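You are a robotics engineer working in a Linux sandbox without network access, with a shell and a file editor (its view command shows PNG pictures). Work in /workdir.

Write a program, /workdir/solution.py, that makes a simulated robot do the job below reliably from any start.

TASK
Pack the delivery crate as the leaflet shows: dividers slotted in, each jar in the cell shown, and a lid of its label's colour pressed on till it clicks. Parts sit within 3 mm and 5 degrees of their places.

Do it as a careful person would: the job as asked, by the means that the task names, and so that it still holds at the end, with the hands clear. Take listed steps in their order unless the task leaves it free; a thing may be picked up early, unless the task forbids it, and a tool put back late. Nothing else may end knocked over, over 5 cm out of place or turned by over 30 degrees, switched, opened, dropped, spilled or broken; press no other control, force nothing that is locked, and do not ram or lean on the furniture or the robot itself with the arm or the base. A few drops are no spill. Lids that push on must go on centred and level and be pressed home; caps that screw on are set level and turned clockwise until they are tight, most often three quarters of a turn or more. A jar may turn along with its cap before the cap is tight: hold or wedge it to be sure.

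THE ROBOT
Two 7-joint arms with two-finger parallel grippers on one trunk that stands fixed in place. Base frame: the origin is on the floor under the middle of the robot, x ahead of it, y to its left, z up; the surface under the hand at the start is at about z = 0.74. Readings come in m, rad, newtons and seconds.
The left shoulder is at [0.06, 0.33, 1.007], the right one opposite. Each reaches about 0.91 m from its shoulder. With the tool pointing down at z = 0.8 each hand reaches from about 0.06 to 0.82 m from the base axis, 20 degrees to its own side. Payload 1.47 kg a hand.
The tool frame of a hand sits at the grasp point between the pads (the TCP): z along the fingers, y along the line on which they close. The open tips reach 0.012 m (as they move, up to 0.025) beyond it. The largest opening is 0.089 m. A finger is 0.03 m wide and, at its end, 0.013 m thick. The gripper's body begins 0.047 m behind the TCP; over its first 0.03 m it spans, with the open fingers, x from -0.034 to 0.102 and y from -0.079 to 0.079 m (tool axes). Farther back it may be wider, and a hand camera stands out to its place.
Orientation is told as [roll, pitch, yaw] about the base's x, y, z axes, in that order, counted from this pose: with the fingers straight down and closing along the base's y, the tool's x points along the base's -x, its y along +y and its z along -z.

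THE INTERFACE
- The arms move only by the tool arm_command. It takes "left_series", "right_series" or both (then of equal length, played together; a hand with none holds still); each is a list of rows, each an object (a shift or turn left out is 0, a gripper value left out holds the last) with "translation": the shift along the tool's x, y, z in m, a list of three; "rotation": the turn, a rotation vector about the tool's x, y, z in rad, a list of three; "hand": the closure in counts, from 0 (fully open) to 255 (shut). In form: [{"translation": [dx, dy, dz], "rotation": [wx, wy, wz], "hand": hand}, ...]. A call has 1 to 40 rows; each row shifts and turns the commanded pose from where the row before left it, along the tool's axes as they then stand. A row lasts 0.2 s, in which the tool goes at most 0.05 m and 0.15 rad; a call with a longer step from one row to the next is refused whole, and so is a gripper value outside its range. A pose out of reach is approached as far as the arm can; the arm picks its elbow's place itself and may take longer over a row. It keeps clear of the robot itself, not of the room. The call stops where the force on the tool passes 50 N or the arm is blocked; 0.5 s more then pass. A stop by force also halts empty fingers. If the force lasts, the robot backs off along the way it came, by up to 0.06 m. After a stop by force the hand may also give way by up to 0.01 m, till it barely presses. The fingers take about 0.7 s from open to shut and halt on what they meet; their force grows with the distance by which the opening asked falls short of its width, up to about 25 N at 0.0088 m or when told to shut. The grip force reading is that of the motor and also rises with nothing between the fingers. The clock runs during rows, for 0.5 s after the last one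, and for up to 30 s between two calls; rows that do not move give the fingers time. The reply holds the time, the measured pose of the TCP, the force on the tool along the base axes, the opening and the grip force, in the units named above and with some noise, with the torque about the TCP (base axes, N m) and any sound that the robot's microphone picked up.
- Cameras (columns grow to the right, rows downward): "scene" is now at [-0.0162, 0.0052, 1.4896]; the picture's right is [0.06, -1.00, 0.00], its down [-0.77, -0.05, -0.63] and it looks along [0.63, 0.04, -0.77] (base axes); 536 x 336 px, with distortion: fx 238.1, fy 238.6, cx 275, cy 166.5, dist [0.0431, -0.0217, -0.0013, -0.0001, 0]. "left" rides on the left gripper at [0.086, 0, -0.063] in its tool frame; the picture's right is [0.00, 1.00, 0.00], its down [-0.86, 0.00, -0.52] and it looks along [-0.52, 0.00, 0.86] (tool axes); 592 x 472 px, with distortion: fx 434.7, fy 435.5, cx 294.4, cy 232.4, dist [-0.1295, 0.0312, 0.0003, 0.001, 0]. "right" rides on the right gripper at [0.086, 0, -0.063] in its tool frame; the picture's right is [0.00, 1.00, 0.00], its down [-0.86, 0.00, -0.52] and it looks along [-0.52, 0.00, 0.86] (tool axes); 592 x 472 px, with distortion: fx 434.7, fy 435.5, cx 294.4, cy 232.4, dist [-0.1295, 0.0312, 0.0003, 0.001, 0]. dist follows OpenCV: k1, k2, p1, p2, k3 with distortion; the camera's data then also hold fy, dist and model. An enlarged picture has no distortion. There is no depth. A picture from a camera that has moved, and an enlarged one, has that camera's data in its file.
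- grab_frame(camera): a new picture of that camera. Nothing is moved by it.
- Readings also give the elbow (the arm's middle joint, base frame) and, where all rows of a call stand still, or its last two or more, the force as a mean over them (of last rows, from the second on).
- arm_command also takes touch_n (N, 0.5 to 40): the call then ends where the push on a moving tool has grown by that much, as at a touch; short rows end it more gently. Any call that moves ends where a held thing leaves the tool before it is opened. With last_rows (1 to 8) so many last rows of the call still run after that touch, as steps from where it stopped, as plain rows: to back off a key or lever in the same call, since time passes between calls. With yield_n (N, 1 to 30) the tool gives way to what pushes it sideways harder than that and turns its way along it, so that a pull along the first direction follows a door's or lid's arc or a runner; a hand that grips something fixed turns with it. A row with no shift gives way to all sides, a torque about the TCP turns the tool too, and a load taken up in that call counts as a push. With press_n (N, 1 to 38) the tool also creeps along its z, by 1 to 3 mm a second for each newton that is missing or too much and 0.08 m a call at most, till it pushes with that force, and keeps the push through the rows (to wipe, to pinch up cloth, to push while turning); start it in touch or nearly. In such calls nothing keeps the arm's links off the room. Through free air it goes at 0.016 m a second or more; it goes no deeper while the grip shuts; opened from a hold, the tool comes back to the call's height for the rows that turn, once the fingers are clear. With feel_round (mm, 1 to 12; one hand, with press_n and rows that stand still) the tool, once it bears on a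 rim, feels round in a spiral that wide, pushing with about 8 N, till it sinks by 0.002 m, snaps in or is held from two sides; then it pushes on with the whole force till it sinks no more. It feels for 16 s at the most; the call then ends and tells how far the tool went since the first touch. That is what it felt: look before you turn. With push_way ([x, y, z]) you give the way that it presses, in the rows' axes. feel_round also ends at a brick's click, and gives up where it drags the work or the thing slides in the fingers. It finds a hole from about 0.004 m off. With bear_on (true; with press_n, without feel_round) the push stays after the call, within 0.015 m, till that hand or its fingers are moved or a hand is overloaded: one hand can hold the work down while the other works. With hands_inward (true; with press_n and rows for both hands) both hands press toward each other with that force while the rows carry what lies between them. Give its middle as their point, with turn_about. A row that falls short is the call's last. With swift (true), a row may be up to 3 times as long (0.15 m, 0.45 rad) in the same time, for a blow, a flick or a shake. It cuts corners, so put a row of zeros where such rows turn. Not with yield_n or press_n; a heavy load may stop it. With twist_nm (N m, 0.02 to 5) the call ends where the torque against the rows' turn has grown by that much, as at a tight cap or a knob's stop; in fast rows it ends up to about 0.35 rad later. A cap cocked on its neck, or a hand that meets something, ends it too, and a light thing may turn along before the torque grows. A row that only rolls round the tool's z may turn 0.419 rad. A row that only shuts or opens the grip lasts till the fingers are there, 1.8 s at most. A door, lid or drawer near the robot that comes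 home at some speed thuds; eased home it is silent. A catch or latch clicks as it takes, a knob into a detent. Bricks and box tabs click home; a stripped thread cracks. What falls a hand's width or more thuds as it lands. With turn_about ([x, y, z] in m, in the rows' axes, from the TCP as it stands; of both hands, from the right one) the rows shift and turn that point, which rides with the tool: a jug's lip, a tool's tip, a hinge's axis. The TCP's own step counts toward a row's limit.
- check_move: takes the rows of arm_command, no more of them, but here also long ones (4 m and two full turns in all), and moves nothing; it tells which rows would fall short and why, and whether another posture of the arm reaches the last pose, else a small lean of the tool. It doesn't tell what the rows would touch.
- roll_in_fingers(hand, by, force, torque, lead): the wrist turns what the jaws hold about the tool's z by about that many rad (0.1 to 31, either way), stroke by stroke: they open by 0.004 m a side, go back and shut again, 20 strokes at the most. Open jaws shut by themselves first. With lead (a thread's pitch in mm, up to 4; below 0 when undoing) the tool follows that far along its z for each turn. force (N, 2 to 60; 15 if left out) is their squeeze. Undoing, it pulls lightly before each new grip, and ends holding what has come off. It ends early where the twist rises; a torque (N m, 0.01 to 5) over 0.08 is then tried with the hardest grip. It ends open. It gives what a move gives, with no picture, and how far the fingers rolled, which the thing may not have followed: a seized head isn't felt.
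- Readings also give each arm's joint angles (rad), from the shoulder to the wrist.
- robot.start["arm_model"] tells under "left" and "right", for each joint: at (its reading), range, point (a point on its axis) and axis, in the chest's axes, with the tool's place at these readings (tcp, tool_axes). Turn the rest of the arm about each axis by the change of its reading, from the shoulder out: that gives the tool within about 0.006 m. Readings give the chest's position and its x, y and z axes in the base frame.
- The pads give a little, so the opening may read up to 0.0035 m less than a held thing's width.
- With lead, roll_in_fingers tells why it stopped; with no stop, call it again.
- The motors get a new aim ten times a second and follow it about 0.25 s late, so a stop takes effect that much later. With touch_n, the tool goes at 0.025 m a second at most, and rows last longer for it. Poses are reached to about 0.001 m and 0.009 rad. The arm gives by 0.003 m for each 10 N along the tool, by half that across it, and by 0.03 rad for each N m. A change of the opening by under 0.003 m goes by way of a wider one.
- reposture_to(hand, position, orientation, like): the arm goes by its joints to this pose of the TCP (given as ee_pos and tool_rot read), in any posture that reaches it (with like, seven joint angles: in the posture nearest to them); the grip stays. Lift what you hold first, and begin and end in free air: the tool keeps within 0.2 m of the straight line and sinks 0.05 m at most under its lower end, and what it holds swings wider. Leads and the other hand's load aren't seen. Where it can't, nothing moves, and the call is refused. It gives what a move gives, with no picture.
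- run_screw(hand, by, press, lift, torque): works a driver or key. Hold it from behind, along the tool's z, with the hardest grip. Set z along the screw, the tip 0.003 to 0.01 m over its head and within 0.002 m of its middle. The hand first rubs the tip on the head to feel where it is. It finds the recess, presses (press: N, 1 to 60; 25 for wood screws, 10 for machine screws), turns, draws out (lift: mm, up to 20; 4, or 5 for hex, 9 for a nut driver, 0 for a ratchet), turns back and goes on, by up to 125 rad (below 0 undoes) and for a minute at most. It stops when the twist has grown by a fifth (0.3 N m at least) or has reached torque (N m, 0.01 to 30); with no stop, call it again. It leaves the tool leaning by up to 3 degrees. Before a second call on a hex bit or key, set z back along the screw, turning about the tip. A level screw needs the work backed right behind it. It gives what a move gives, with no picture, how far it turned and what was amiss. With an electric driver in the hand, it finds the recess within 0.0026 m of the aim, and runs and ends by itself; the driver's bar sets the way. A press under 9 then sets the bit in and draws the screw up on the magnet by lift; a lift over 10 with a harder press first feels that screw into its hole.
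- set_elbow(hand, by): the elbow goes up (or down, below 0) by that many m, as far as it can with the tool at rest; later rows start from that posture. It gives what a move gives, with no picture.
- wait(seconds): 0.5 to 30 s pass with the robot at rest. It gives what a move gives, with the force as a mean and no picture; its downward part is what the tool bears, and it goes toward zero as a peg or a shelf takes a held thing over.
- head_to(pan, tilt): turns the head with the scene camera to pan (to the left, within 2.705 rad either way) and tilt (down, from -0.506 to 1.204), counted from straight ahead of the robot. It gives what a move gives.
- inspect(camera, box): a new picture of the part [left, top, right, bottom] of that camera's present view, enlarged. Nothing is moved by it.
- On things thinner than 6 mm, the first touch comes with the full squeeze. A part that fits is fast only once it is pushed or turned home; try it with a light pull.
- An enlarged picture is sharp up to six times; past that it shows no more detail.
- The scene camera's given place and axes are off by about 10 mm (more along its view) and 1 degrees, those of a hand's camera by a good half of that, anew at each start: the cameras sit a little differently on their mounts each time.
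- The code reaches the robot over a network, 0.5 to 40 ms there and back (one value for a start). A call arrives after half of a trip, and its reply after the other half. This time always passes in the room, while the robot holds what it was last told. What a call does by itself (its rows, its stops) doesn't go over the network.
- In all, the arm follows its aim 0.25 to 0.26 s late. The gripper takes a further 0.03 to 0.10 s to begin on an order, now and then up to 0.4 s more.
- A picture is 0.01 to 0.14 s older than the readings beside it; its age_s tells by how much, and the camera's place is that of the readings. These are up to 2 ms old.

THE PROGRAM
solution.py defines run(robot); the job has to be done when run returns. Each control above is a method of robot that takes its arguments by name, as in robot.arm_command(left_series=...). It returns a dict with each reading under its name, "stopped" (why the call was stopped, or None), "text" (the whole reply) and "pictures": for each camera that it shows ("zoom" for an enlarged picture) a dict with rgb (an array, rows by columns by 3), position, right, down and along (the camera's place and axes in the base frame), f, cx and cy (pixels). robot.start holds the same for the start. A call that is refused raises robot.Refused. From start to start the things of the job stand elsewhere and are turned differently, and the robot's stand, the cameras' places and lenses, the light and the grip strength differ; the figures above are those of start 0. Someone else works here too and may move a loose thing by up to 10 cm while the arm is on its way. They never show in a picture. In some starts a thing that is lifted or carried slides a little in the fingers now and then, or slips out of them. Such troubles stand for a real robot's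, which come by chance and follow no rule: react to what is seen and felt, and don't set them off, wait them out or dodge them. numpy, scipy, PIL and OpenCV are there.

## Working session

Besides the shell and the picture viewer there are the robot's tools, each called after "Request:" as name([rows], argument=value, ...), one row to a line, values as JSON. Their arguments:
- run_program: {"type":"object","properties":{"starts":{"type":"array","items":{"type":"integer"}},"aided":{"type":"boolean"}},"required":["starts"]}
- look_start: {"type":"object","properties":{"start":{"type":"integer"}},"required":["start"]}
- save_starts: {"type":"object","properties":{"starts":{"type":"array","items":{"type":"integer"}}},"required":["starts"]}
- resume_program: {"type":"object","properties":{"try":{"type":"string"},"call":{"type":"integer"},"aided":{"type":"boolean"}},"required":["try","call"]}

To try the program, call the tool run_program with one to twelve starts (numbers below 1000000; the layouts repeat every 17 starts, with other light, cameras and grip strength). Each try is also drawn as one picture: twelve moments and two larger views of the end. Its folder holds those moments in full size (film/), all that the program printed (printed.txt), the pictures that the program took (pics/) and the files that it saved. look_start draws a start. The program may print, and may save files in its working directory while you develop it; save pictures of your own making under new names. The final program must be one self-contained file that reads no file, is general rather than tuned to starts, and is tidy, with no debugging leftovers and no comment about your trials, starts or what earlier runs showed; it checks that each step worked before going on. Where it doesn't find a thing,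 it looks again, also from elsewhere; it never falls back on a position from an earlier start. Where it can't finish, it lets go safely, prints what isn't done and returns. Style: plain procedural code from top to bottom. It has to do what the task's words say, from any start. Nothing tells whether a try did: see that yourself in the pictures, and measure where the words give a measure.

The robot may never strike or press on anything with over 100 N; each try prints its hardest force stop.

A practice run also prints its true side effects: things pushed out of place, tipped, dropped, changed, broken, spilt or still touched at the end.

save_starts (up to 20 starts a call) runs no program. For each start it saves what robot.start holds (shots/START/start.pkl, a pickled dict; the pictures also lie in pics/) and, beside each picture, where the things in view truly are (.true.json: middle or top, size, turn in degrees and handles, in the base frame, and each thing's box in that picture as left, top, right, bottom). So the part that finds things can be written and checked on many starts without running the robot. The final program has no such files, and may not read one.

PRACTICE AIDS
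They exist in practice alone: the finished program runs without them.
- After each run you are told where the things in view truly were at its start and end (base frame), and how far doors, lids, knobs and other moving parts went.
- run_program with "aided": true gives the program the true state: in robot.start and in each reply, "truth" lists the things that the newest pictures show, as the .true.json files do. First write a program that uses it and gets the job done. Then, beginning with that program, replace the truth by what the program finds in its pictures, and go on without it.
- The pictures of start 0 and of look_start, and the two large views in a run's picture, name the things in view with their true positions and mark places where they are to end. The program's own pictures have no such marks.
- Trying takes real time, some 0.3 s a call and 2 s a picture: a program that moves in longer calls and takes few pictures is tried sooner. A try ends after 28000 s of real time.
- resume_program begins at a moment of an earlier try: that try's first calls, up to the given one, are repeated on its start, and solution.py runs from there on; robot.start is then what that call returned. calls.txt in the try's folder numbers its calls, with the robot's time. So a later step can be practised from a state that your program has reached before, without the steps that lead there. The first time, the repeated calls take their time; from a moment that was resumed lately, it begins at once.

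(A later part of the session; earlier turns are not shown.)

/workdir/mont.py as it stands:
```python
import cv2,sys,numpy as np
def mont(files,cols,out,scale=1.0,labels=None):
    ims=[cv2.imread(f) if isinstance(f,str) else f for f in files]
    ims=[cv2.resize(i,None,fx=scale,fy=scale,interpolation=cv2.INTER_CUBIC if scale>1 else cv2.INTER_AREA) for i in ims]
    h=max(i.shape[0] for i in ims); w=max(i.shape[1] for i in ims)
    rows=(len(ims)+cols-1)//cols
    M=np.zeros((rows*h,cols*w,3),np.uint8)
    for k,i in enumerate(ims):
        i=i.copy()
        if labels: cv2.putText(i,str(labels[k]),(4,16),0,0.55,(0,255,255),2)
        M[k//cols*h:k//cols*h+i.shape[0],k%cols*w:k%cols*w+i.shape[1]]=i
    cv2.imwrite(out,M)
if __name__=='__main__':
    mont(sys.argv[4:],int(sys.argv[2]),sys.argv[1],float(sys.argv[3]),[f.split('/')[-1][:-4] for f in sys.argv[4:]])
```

View /workdir/tmp/a.png

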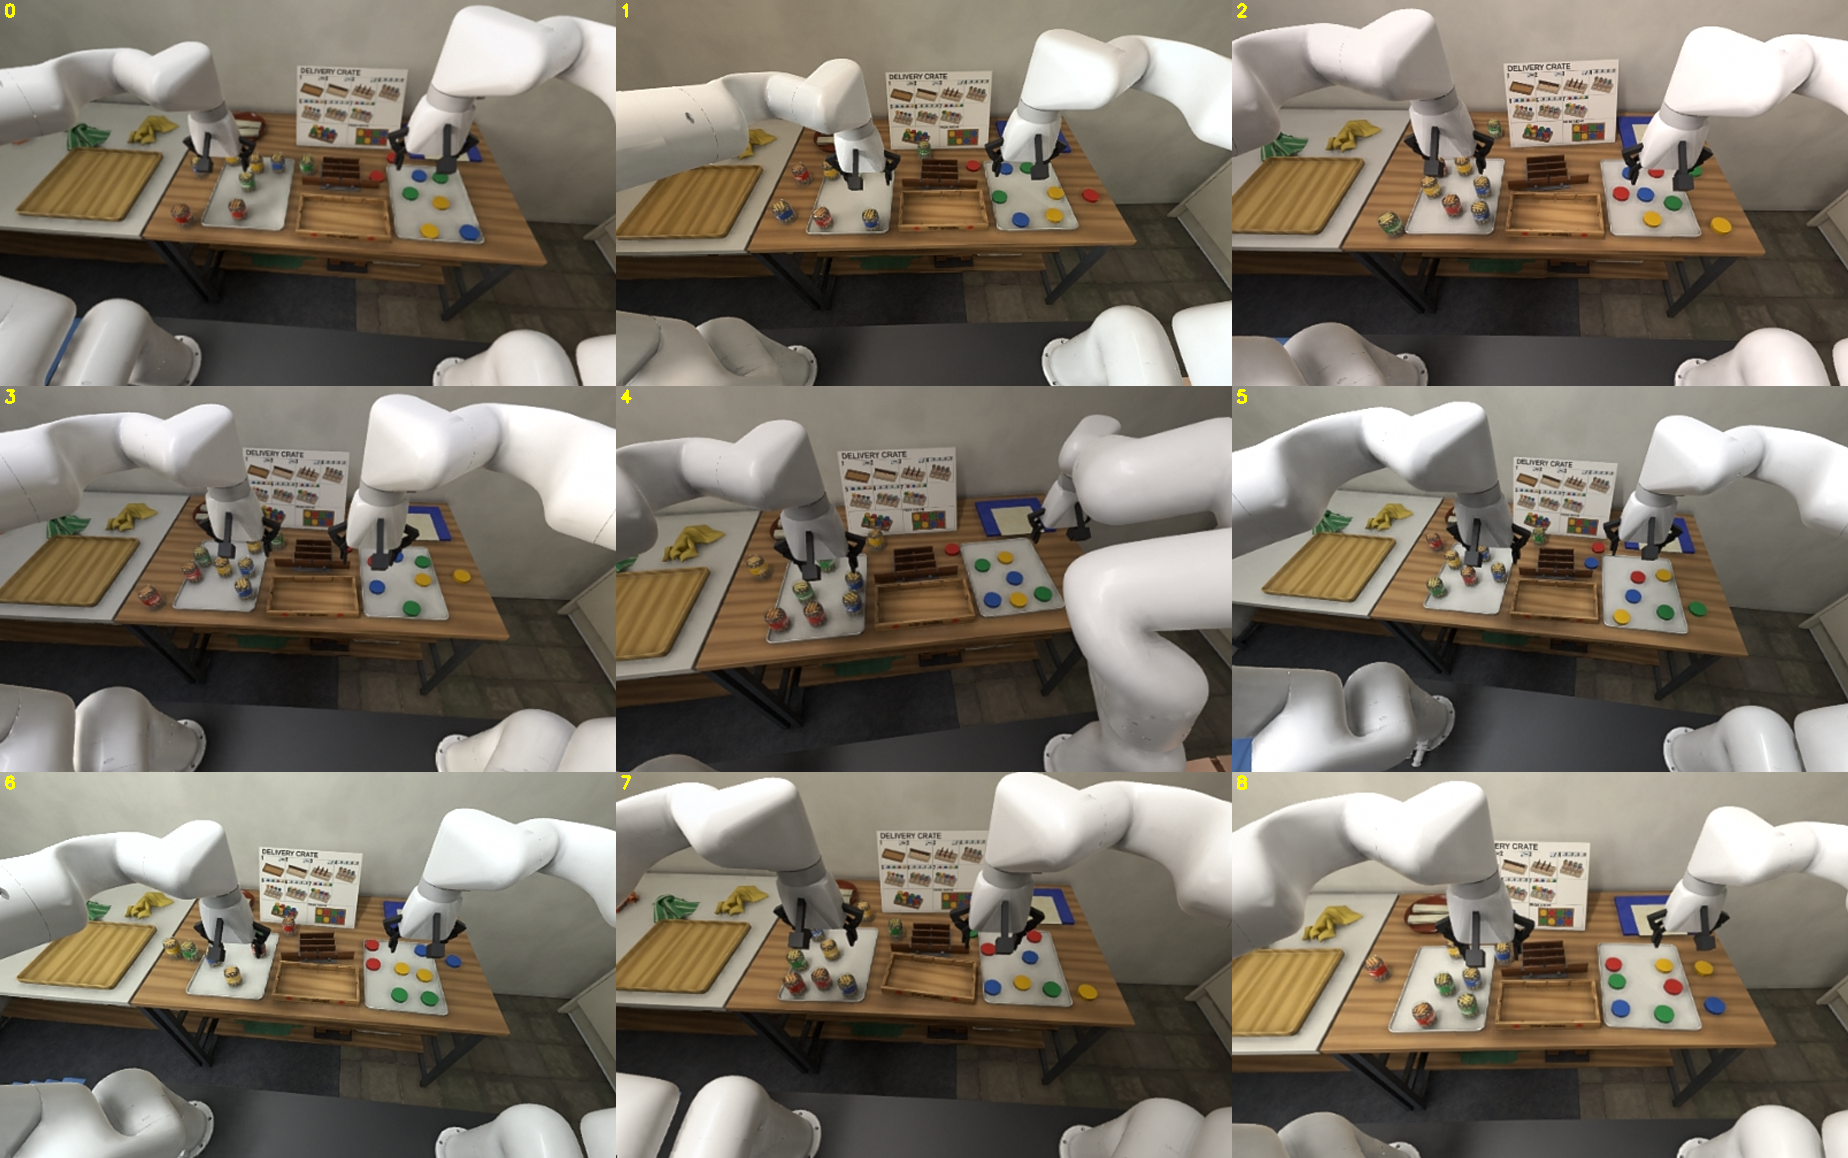

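View /workdir/tmp/b.png

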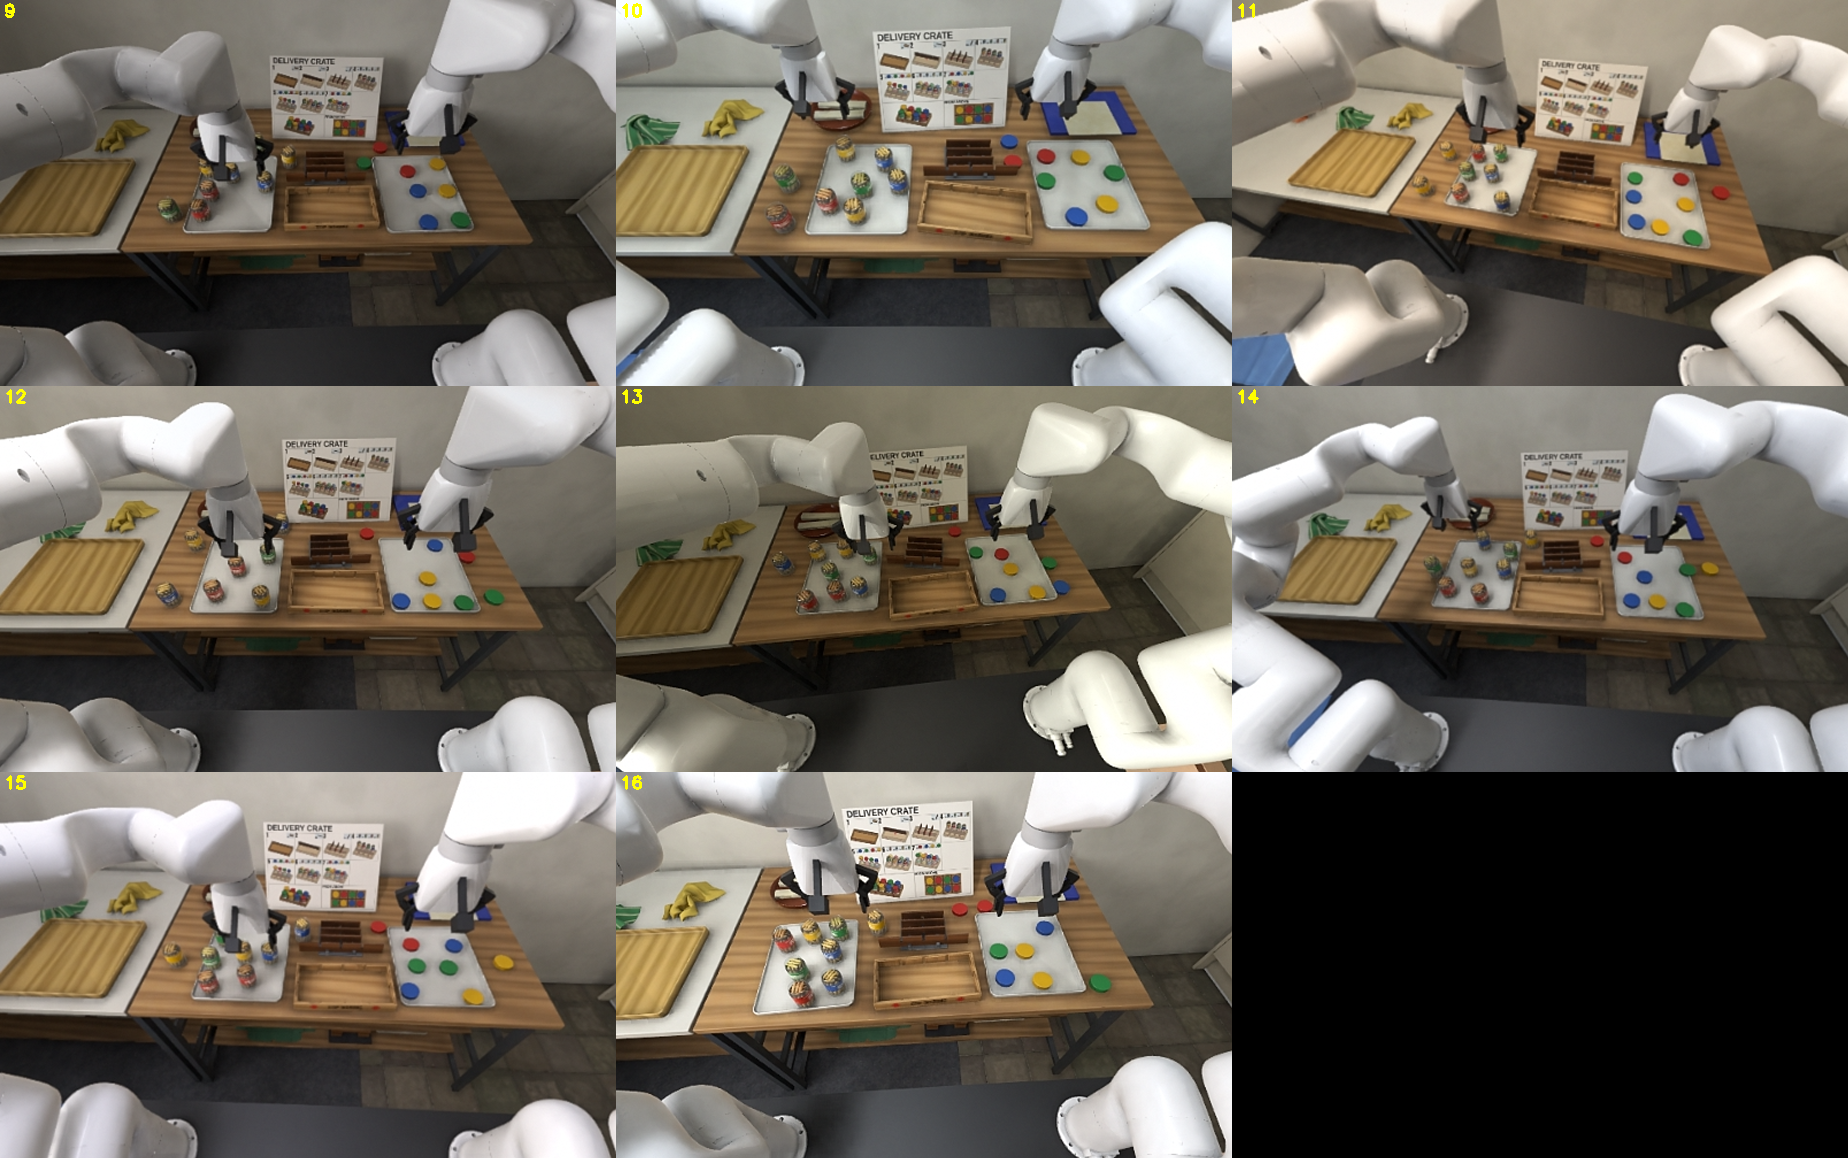

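```bash
cd /workdir; cat > solution.py <<'E'
import numpy as np, cv2, pickle
def run(robot):
    s=robot.start
    print(s.keys()); print(s.get('truth'))
    def z(cam,box,name):
        r=robot.inspect(camera=cam,box=box)
        p=r['pictures']['zoom']
        print(name,{k:(v.shape if k=='rgb' else v) for k,v in p.items()}, r.keys(), r['text'][:300])
        cv2.imwrite(name+'.png',p['rgb'][...,::-1])
    z('scene',[250,50,362,135],'leaf')
    z('scene',[255,52,310,95],'leaf1')
    z('scene',[303,52,358,95],'leaf2')
    z('scene',[255,88,310,131],'leaf3')
    z('scene',[303,88,358,131],'leaf4')
    z('scene',[250,130,345,215],'crate')
    z('right',[280,70,592,400],'crater')
E
```

```text
(no output)
```

Request:
run_program(starts=[0], aided=true)

```text
start 0: the program ran to its end; ended at 0 s after 7 calls; force stops 0; side effects: none; picture: runs/002_start0/film.png
truly, at the start (base frame, m): delivery crate middle [0.499, -0.06, 0.759], turned -90.0 degrees; long divider middle [0.646, -0.05, 0.767], turned -90.0 degrees; short divider middle [0.682, -0.05, 0.767], turned -90.0 degrees; short divider middle [0.718, -0.05, 0.767], turned -90.0 degrees; short divider middle [0.754, -0.05, 0.767], turned -90.0 degrees; yellow label jar middle [0.735, 0.366, 0.783], turned 79.0 degrees; red label jar middle [0.486, 0.28, 0.783], turned 96.0 degrees; green label jar middle [0.714, 0.077, 0.779], turned -83.0 degrees; blue label jar middle [0.674, 0.47, 0.779], turned -47.0 degrees; green label jar middle [0.61, 0.278, 0.783], turned 160.0 degrees; yellow label jar middle [0.7, 0.265, 0.783], turned -65.0 degrees; blue label jar middle [0.71, 0.186, 0.783], turned -95.0 degrees; red label jar middle [0.455, 0.449, 0.779], turned 95.0 degrees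; yellow jar lid middle [0.471, -0.337, 0.751], turned -179.0 degrees; red jar lid middle [0.702, -0.188, 0.747], turned 75.0 degrees; green jar lid middle [0.626, -0.301, 0.751], turned -6.0 degrees
truly, at the end (base frame, m): delivery crate middle [0.499, -0.06, 0.759], turned -90.0 degrees; long divider middle [0.646, -0.05, 0.767], turned -90.0 degrees; short divider middle [0.682, -0.05, 0.767], turned -90.0 degrees; short divider middle [0.718, -0.05, 0.767], turned -90.0 degrees; short divider middle [0.754, -0.05, 0.767], turned -90.0 degrees; yellow label jar middle [0.735, 0.366, 0.783], turned 79.0 degrees; red label jar middle [0.486, 0.28, 0.783], turned 96.0 degrees; green label jar middle [0.714, 0.077, 0.779], turned -83.0 degrees; blue label jar middle [0.674, 0.47, 0.779], turned -47.0 degrees; green label jar middle [0.61, 0.278, 0.783], turned 160.0 degrees; yellow label jar middle [0.7, 0.265, 0.783], turned -65.0 degrees; blue label jar middle [0.71, 0.186, 0.783], turned -95.0 degrees; red label jar middle [0.455, 0.449, 0.779], turned 95.0 degrees; yellow jar lid middle [0.471, -0.337, 0.751], turned -179.0 degrees; red jar lid middle [0.702, -0.188, 0.747], turned 75.0 degrees; green jar lid middle [0.626, -0.301, 0.751], turned -6.0 degrees
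 and cy of its own
leaf1 {'position': array([-0.0162,  0.0052,  1.4896]), 'right': array([ 0.0606, -0.9982,  0.    ]), 'down': array([-0.7714, -0.0468, -0.6346]), 'along': array([ 0.6335,  0.0384, -0.7728]), 'f': 1875.1, 'cx': 209.3, 'cy': 890.4, 'age_s': 0.04, 'rgb': (332, 536, 3)} dict_keys(['stopped', 'text', '7.88 times; it has an f, cx and cy of its own', 'truth', 'pictures']) 7.88 times; it has an f, cx and cy of its own
leaf2 {'position': array([-0.0162,  0.0052,  1.4896]), 'right': array([ 0.0606, -0.9982,  0.    ]), 'down': array([-0.7714, -0.0468, -0.6346]), 'along': array([ 0.6335,  0.0384, -0.7728]), 'f': 1867.9, 'cx': -163.6, 'cy': 886.2, 'age_s': 0.036, 'rgb': (332, 536, 3)} dict_keys(['stopped', 'text', '7.85 times; it has an f, cx and cy of its own', 'truth', 'pictures']) 7.85 times; it has an f, cx and cy of its own
leaf3 {'position': array([-0.0162,  0.0052,  1.4896]), 'right': array([ 0.0606, -0.9982,  0.    ]), 'down': array([-0.7714, -0.0468, -0.6346]), 'along': array([ 0.6335,  0.0384, -0.7728]), 'f': 1857.0, 'cx': 209.8, 'cy': 607.0, 'age_s': 0.023, 'rgb': (332, 536, 3)} dict_keys(['stopped', 'text', '7.80 times; it has an f, cx and cy of its own', 'truth', 'pictures']) 7.80 times; it has an f, cx and cy of its own
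leaf4 {'position': array([-0.0162,  0.0052,  1.4896]), 'right': array([ 0.0606, -0.9982,  0.    ]), 'down': array([-0.7714, -0.0468, -0.6346]), 'along': array([ 0.6335,  0.0384, -0.7728]), 'f': 1849.8, 'cx': -160.7, 'cy': 604.7, 'age_s': 0.019, 'rgb': (332, 536, 3)} dict_keys(['stopped', 'text', '7.77 times; it has an f, cx and cy of its own', 'truth', 'pictures']) 7.77 times; it has an f, cx and cy of its own
crate {'position': array([-0.0162,  0.0052,  1.4896]), 'right': array([ 0.0606, -0.9982,  0.    ]), 'down': array([-0.7714, -0.0468, -0.6346]), 'along': array([ 0.6335,  0.0384, -0.7728]), 'f': 933.1, 'cx': 180.2, 'cy': 142.4, 'age_s': 0.049, 'rgb': (332, 536, 3)} dict_keys(['stopped', 'text', '3.92 times; it has an f, cx and cy of its own', 'truth', 'pictures']) 3.92 times; it has an f, cx and cy of its own
crater {'position': array([ 0.3312, -0.2014,  1.1545]), 'right': array([ 1.9e-03,  1.0e+00, -4.0e-04]), 'down': array([ 0.8555, -0.0015,  0.5178]), 'along': array([ 0.5178, -0.0013, -0.8555]), 'f': 581.2, 'cx': 149.8, 'cy': 234.3, 'age_s': 0.041, 'rgb': (476, 592, 3)} dict_keys(['stopped', 'text', '1.34 times; it has an f, cx and cy of its own', 'truth', 'pictures']) 1.34 times; it has an f, cx and cy of its own
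```

```bash
cd /workdir; ls -R runs | head -50; cat runs/002_start0/calls.txt; head -c 1500 runs/002_start0/printed.txt; d=runs/002_start0; python3 mont.py tmp/a.png 2 1.6 $d/leaf1.png $d/leaf2.png $d/leaf3.png $d/leaf4.png;  python3 mont.py tmp/b.png 2 1.6 $d/crate.png $d/crater.png
```

```text
runs:
002_start0

runs/002_start0:
calls.txt
crate.png
crater.png
film
film.png
leaf.png
leaf1.png
leaf2.png
leaf3.png
leaf4.png
pics
printed.txt
solution.py

runs/002_start0/film:
00_0s.png
01_0s.png
02_0s.png
03_0s.png
04_0s.png
05_0s.png
06_0s.png
07_0s.png
08_0s.png
09_0s.png
10_0s.png
11_0s.png

runs/002_start0/pics:
000_left.json
000_left.png
000_right.json
000_right.png
000_scene.json
000_scene.png
001_zoom.json
001_zoom.png
002_zoom.json
002_zoom.png
003_zoom.json
003_zoom.png
004_zoom.json
004_zoom.png
005_zoom.json
005_zoom.png
006_zoom.json
1 0.1 s inspect
2 0.1 s inspect
3 0.1 s inspect
4 0.2 s inspect
5 0.2 s inspect
6 0.2 s inspect
7 0.3 s inspect
dict_keys(['stopped', 'text', 'clock', 'left_ee_pos', 'left_tool_rot', 'left_contact_force', 'left_torque', 'left_width', 'left_grip_force', 'left_joint angles', 'left_elbow', 'right_ee_pos', 'right_tool_rot', 'right_contact_force', 'right_torque', 'right_width', 'right_grip_force', 'right_joint angles', 'right_elbow', 'chest position', 'chest axes', 'head pan, tilt', 'truth', 'pictures', 'arm_model'])
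[{'name': 'delivery crate', 'centre': [0.499, -0.06, 0.759], 'size': [0.292, 0.152, 0.038], 'yaw': -90.0, 'tilt': 0, 'foot_top_z': [0.74, 0.778]}, {'name': 'long divider', 'centre': [0.646, -0.05, 0.767], 'size': [0.28, 0.006, 0.042], 'yaw': -90.0, 'tilt': 0, 'foot_top_z': [0.746, 0.788]}, {'name': 'short divider', 'centre': [0.682, -0.05, 0.767], 'size': [0.14, 0.006, 0.042], 'yaw': -90.0, 'tilt': 0, 'foot_top_z': [0.746, 0.788]}, {'name': 'short divider', 'centre': [0.718, -0.05, 0.767], 'size': [0.14, 0.006, 0.042], 'yaw': -90.0, 'tilt': 0, 'foot_top_z': [0.746, 0.788]}, {'name': 'short divider', 'centre': [0.754, -0.05, 0.767], 'size': [0.14, 0.006, 0.042], 'yaw': -90.0, 'tilt': 0, 'foot_top_z': [0.746, 0.788]}, {'name': 'yellow label jar', 'centre': [0.735, 0.366, 0.783], 'size': [0.052, 0.052, 0.078], 'yaw': 79.0, 'tilt': 0, 'foot_top_z': [0.744, 0.822]}, {'name': 'red label jar', 'centre': [0.486, 0.28, 0.783], 'size': [0.052, 0.052, 0.078], 'yaw': 96.0, 'tilt': 0, 'foot_top_z': [0.744, 0.822]}, {'name': 'green label jar', 'centre': [0.714, 0.077, 0.779], 'size': [0.052,
```

View /workdir/tmp/a.png

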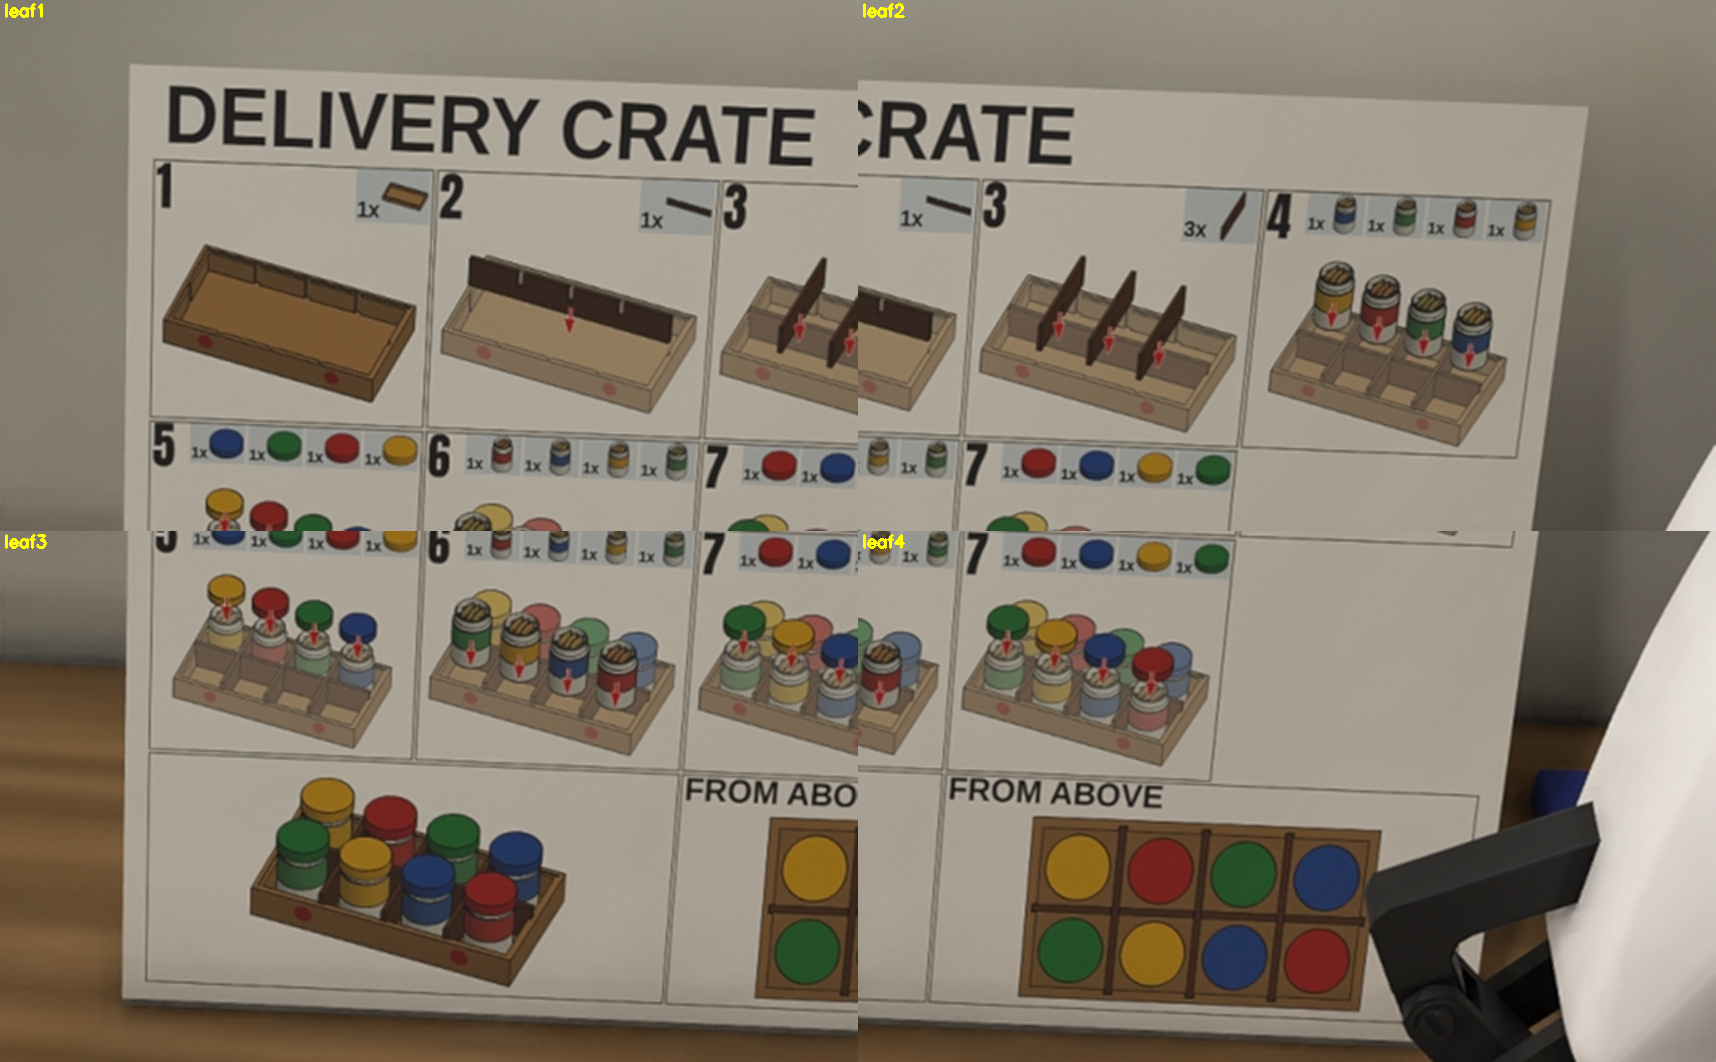

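View /workdir/tmp/b.png

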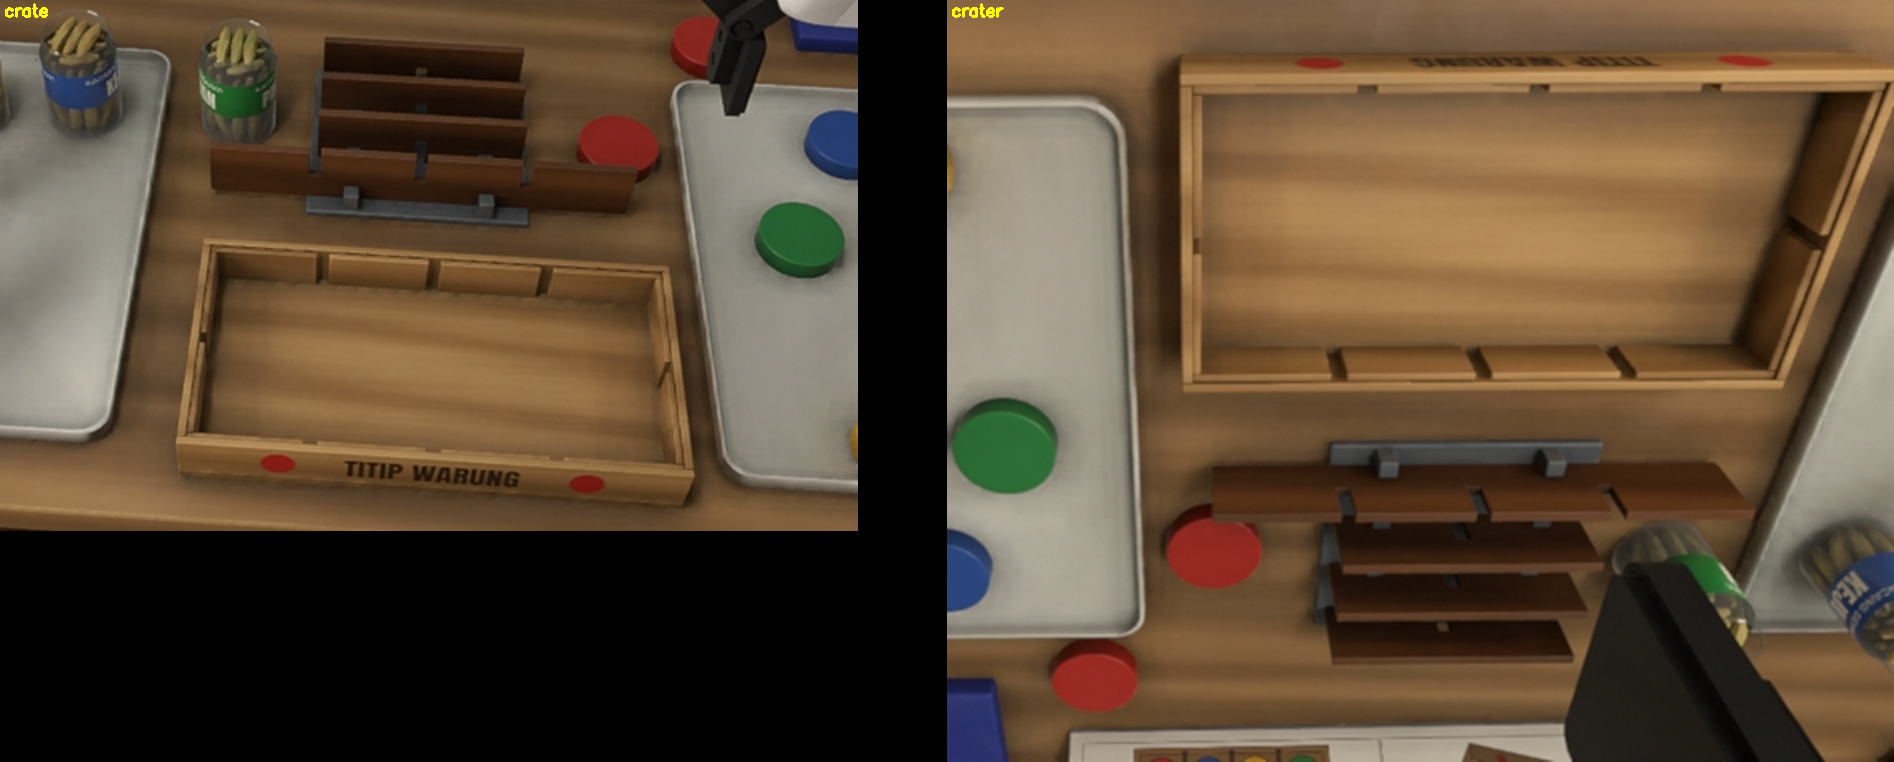

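Request:
look_start(start=14)

```text
clock: 0.0
left_ee_pos: [0.5772, 0.32, 0.9898]
left_tool_rot: [0.0, 0.0, 0.0]
left_contact_force: [1.1, 0.1, 0.1]
left_torque: [-0.01, 0.01, 0.01]
left_width: 0.0886
left_grip_force: 0.0
left_joint angles: [1.997, -0.915, -1.452, 1.733, -0.906, 1.564, -2.515]
left_elbow: [0.2017, 0.5162, 1.1918]
right_ee_pos: [0.4344, -0.1604, 1.0713]
right_tool_rot: [0.0, -0.002, -0.002]
right_contact_force: [0.2, 1.4, 0.5]
right_torque: [0.0, 0.0, 0.03]
right_width: 0.0888
right_grip_force: 0.0
right_joint angles: [1.489, -0.398, -0.873, 1.974, -0.305, 1.438, -2.443]
right_elbow: [0.0938, -0.416, 1.2869]
chest position: [-0.0001, 0.0, 1.007]
chest axes: [[1.0, -0.0002, 0.0], [0.0002, 1.0, 0.0], [0.0, 0.0, 1.0]]
head pan, tilt: [0.065, 0.873]
pictures: runs/003_start14/pics/000_scene.png, runs/003_start14/pics/000_right.png, runs/003_start14/pics/000_left.png
```

```bash
cd /workdir; cat > solution.py <<'E'
import numpy as np, cv2, pickle, time
from scipy.spatial.transform import Rotation as Ro
R0=np.diag([-1.,1,-1])
def run(robot):
    s=robot.start
    def z(cam,box,name):
        r=robot.inspect(camera=cam,box=box)
        p=r['pictures']['zoom']
        cv2.imwrite(name+'.png',p['rgb'][...,::-1])
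    t=time.time()
    r=robot.arm_command(left_series=[{'translation':[0.02,0.02,-0.02]}]*6,right_series=[{'translation':[0.02,-0.02,0]}]*6)
    print(time.time()-t, r['text'], r['pictures'].keys(), r.keys())
    z('scene',[220,50,362,135],'leaf')
    z('scene',[230,130,345,215],'crate')
    r=robot.check_move(left_series=[{'translation':[-0.3,0,0.25]},{'translation':[-0.2,0,0.]}])
    print(r)
    r=robot.check_move(left_series=[{'rotation':[0,0,1]},{'rotation':[0,0,1]},{'rotation':[0,0,1]}])
    print(r)
    r=robot.check_move(left_series=[{'rotation':[0,0,-1]},{'rotation':[0,0,-1]},{'rotation':[0,0,-1]}])
    print(r)
    r=robot.wait(seconds=0.5); print(r)
    r=robot.grab_frame(camera='left'); print(r['text'], r.keys())
E
```

```text
(no output)
```

Request:
run_program(starts=[14])

```text
start 14: the program ran to its end; ended at 3 s after 8 calls; force stops 0; side effects: none; picture: runs/004_start14/film.png
truly, at the start (base frame, m): delivery crate middle [0.499, 0.017, 0.759], turned 89.0 degrees; long divider middle [0.638, 0.007, 0.767], turned -85.0 degrees; short divider middle [0.673, 0.01, 0.767], turned -85.0 degrees; short divider middle [0.709, 0.013, 0.767], turned -85.0 degrees; short divider middle [0.745, 0.016, 0.767], turned -85.0 degrees; yellow label jar middle [0.593, 0.347, 0.783], turned -163.0 degrees; red label jar middle [0.5, 0.399, 0.783], turned -90.0 degrees; green label jar middle [0.681, 0.209, 0.783], turned 163.0 degrees; blue label jar middle [0.737, 0.327, 0.783], turned 128.0 degrees; green label jar middle [0.596, 0.482, 0.779], turned 152.0 degrees; yellow label jar middle [0.76, 0.138, 0.779], turned -78.0 degrees; blue label jar middle [0.591, 0.218, 0.783], turned -64.0 degrees; red label jar middle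 [0.479, 0.28, 0.783], turned 66.0 degrees; yellow jar lid middle [0.5, -0.315, 0.751], turned -90.0 degrees; red jar lid middle [0.7, -0.231, 0.751], turned -90.0 degrees; green jar lid middle [0.646, -0.449, 0.752], turned 0.0 degrees
truly, at the end (base frame, m): delivery crate middle [0.499, 0.017, 0.759], turned 89.0 degrees; long divider middle [0.638, 0.007, 0.767], turned -85.0 degrees; short divider middle [0.673, 0.01, 0.767], turned -85.0 degrees; short divider middle [0.709, 0.013, 0.767], turned -85.0 degrees; short divider middle [0.745, 0.016, 0.767], turned -85.0 degrees; yellow label jar middle [0.593, 0.347, 0.783], turned -163.0 degrees; red label jar middle [0.5, 0.399, 0.783], turned -90.0 degrees; green label jar middle [0.681, 0.209, 0.783], turned 163.0 degrees; blue label jar middle [0.737, 0.327, 0.783], turned 128.0 degrees; green label jar middle [0.596, 0.482, 0.779], turned 152.0 degrees; yellow label jar middle [0.76, 0.138, 0.779], turned -78.0 degrees; blue label jar middle [0.591, 0.218, 0.783], turned -64.0 degrees; red label jar middle [0.479, 0.28, 0.783], turned 66.0 degrees; yellow jar lid middle [0.5, -0.315, 0.751], turned -90.0 degrees; red jar lid middle [0.7, -0.231, 0.751], turned -90.0 degrees; green jar lid middle [0.646, -0.449, 0.752], turned 0.0 degrees
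e)', 'left hand would fall short': 'row 2 (row 2: joint 7 at its end (1 is at the shoulder); short by 0.19 m and 0.0 rad; no clear posture reaches the last pose from here)', 'pictures': {}}
{'stopped': None, 'text': 'left hand would fall short: row 1, 2, 3 (row 1: joint 7 at its end (1 is at the shoulder); short by 0.0 m and 0.227 rad; another posture of the arm reaches the last pose)', 'left hand would fall short': 'row 1, 2, 3 (row 1: joint 7 at its end (1 is at the shoulder); short by 0.0 m and 0.227 rad; another posture of the arm reaches the last pose)', 'pictures': {}}
{'stopped': None, 'text': 'every row is in reach', 'every row is in reach': '', 'pictures': {}}
{'stopped': None, 'text': 'clock: 3.0\nleft_ee_pos: [0.4564, 0.4398, 1.1086]\nleft_tool_rot: [0.0, 0.0, 0.0]\nleft_contact_force: [-0.4, 0.5, 0.1]\nleft_mean force: [-0.37, -0.2, -0.15]\nleft_torque: [-0.01, 0.01, 0.0]\nleft_width: 0.0886\nleft_grip_force: 0.1\nleft_joint angles: [1.468, -0.937, -1.002, 1.794, -0.791, 1.866, -2.707]\nleft_elbow: [0.0795, 0.5542, 1.2025]\nright_ee_pos: [0.3151, -0.2805, 1.0706]\nright_tool_rot: [0.0, -0.002, -0.002]\nright_contact_force: [0.7, -0.7, -0.2]\nright_mean force: [-0.13, 0.14, -0.08]\nright_torque: [-0.01, 0.02, -0.01]\nright_width: 0.0888\nright_grip_force: 0.1\nright_joint angles: [1.178, -0.984, -0.559, 2.339, -0.463, 1.693, -2.358]\nright_elbow: [0.0037, -0.5415, 1.2039]\nchest position: [-0.0001, 0.0, 1.007]\nchest axes: [[1.0, 0.0, 0.0], [0.0, 1.0, 0.0], [0.0, 0.0, 1.0]]\nhead pan, tilt: [0.065, 0.873]', 'clock': 3.0, 'left_ee_pos': [0.4564, 0.4398, 1.1086], 'left_tool_rot': [0.0, 0.0, 0.0], 'left_contact_force': [-0.4, 0.5, 0.1], 'left_mean force': [-0.37, -0.2, -0.15], 'left_torque': [-0.01, 0.01, 0.0], 'left_width': 0.0886, 'left_grip_force': 0.1, 'left_joint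 angles': [1.468, -0.937, -1.002, 1.794, -0.791, 1.866, -2.707], 'left_elbow': [0.0795, 0.5542, 1.2025], 'right_ee_pos': [0.3151, -0.2805, 1.0706], 'right_tool_rot': [0.0, -0.002, -0.002], 'right_contact_force': [0.7, -0.7, -0.2], 'right_mean force': [-0.13, 0.14, -0.08], 'right_torque': [-0.01, 0.02, -0.01], 'right_width': 0.0888, 'right_grip_force': 0.1, 'right_joint angles': [1.178, -0.984, -0.559, 2.339, -0.463, 1.693, -2.358], 'right_elbow': [0.0037, -0.5415, 1.2039], 'chest position': [-0.0001, 0.0, 1.007], 'chest axes': [[1.0, 0.0, 0.0], [0.0, 1.0, 0.0], [0.0, 0.0, 1.0]], 'head pan, tilt': [0.065, 0.873], 'pictures': {}}
taken dict_keys(['stopped', 'text', 'taken', 'pictures'])
```

```bash
cd /workdir; d=runs/004_start14; head -c 1400 $d/printed.txt; ls $d/pics;  python3 mont.py tmp/b.png 2 1.4 $d/crate.png $d/leaf.png runs/003_start14/pics/000_right.png runs/003_start14/pics/000_scene.png
```

```text
1.914079189300537 clock: 1.8
left_ee_pos: [0.456, 0.44, 1.1084]
left_tool_rot: [-0.002, -0.003, 0.0]
left_contact_force: [0.4, -0.3, -0.1]
left_torque: [0.0, 0.02, 0.02]
left_width: 0.0886
left_grip_force: 0.1
left_joint angles: [1.464, -0.941, -1.0, 1.798, -0.791, 1.864, -2.707]
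left_elbow: [0.0798, 0.5531, 1.202]
right_ee_pos: [0.3149, -0.2808, 1.0702]
right_tool_rot: [0.002, -0.004, -0.002]
right_contact_force: [0.0, -0.3, 0.4]
right_torque: [0.06, 0.0, 0.01]
right_width: 0.0888
right_grip_force: 0.0
right_joint angles: [1.176, -0.99, -0.559, 2.342, -0.464, 1.691, -2.356]
right_elbow: [0.001, -0.545, 1.2061]
left joints allow a turn about the tool's z of: [0.698, -6.283]
right joints allow a turn about the tool's z of: [6.283, -1.745]
chest position: [0.0, 0.0001, 1.007]
chest axes: [[1.0, -0.0001, -0.0001], [0.0001, 1.0, 0.0], [0.0001, 0.0, 1.0]]
head pan, tilt: [0.065, 0.873] dict_keys([]) dict_keys(['stopped', 'text', 'clock', 'left_ee_pos', 'left_tool_rot', 'left_contact_force', 'left_torque', 'left_width', 'left_grip_force', 'left_joint angles', 'left_elbow', 'right_ee_pos', 'right_tool_rot', 'right_contact_force', 'right_torque', 'right_width', 'right_grip_force', 'right_joint angles', 'right_elbow', "left joints allow a turn about the tool's z of", "right joints allow a turn about the tool's z of", 'chest position', 'chest axes', 'head pan, tilt', 'pictures'])
{'stopp000_left.json
000_left.png
000_right.json
000_right.png
000_scene.json
000_scene.png
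002_zoom.json
002_zoom.png
003_zoom.json
003_zoom.png
008_left.json
008_left.png
```

View /workdir/tmp/b.png

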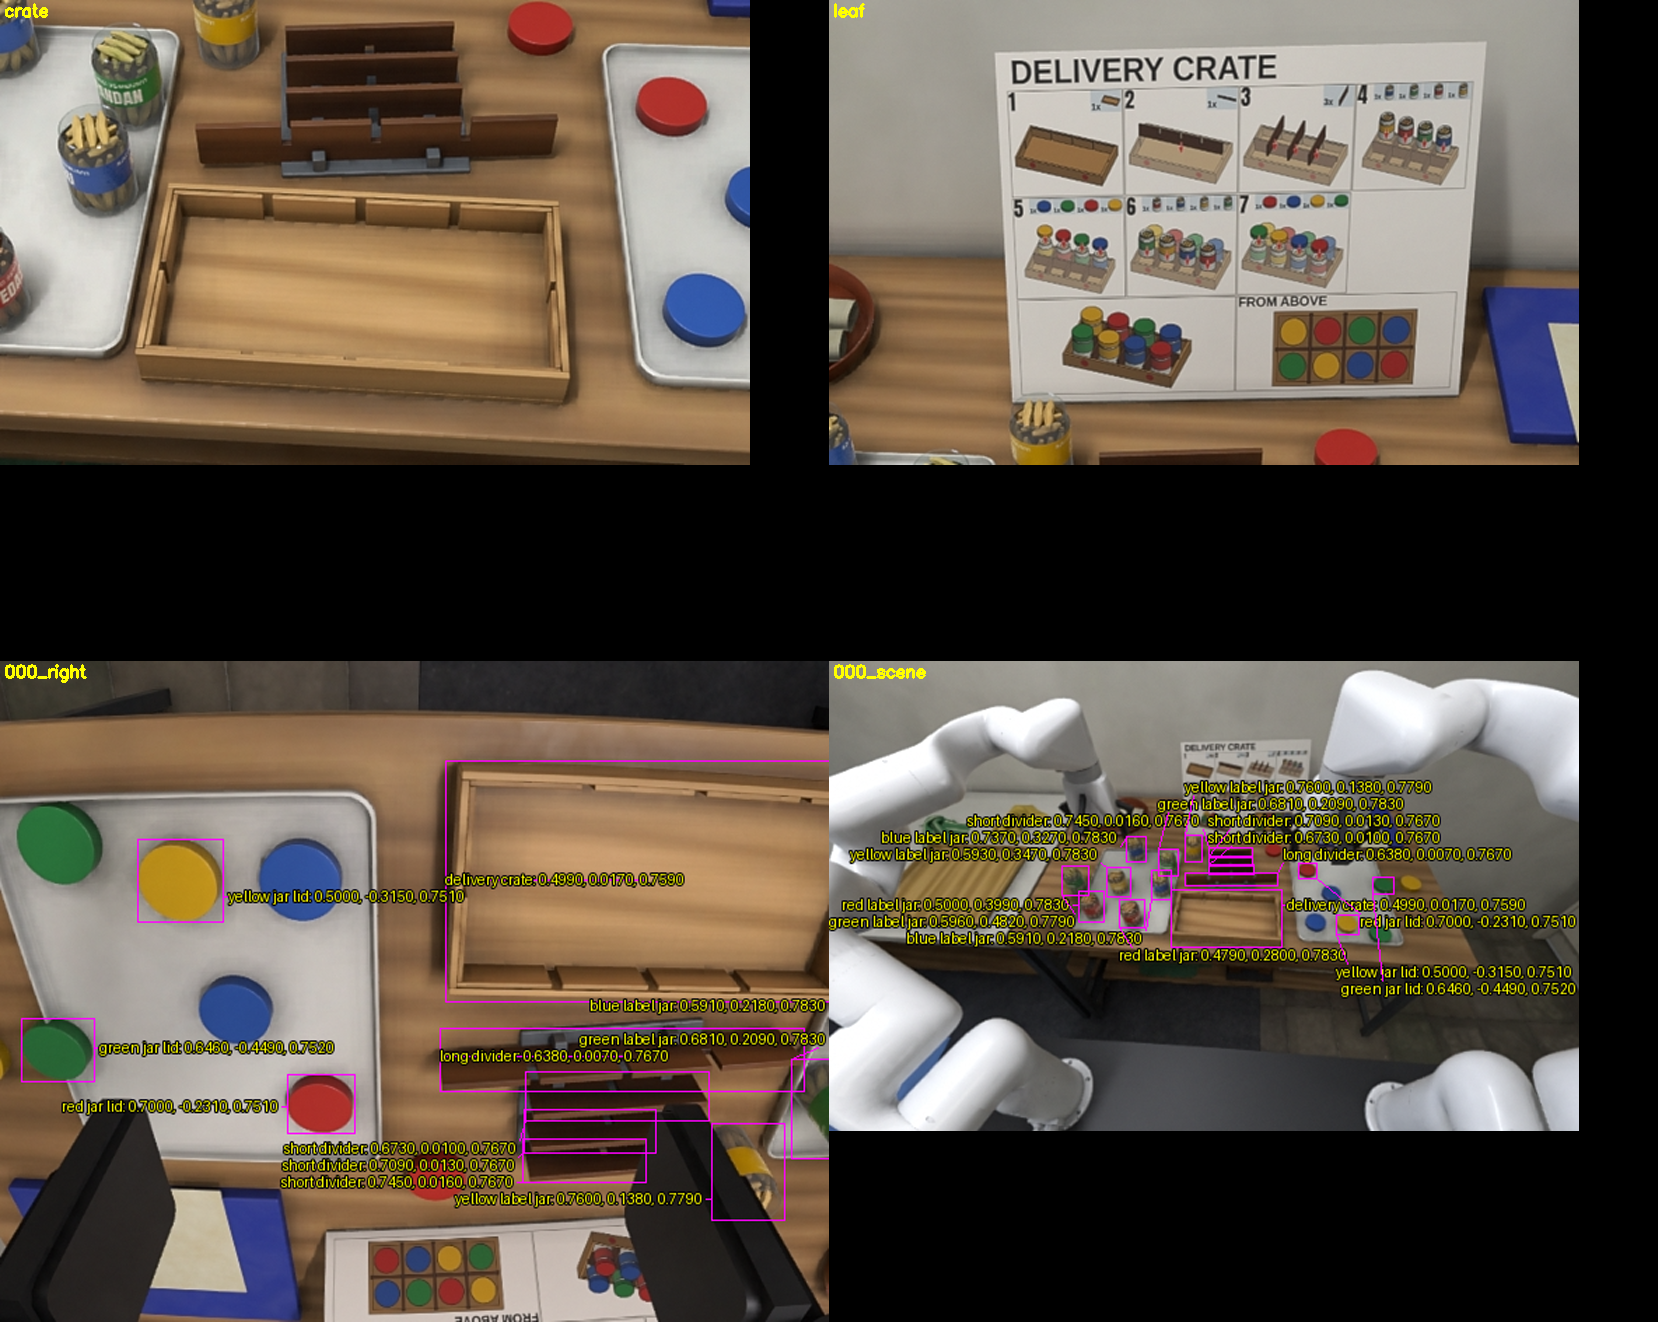

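View /workdir/runs/004_start14/film.png

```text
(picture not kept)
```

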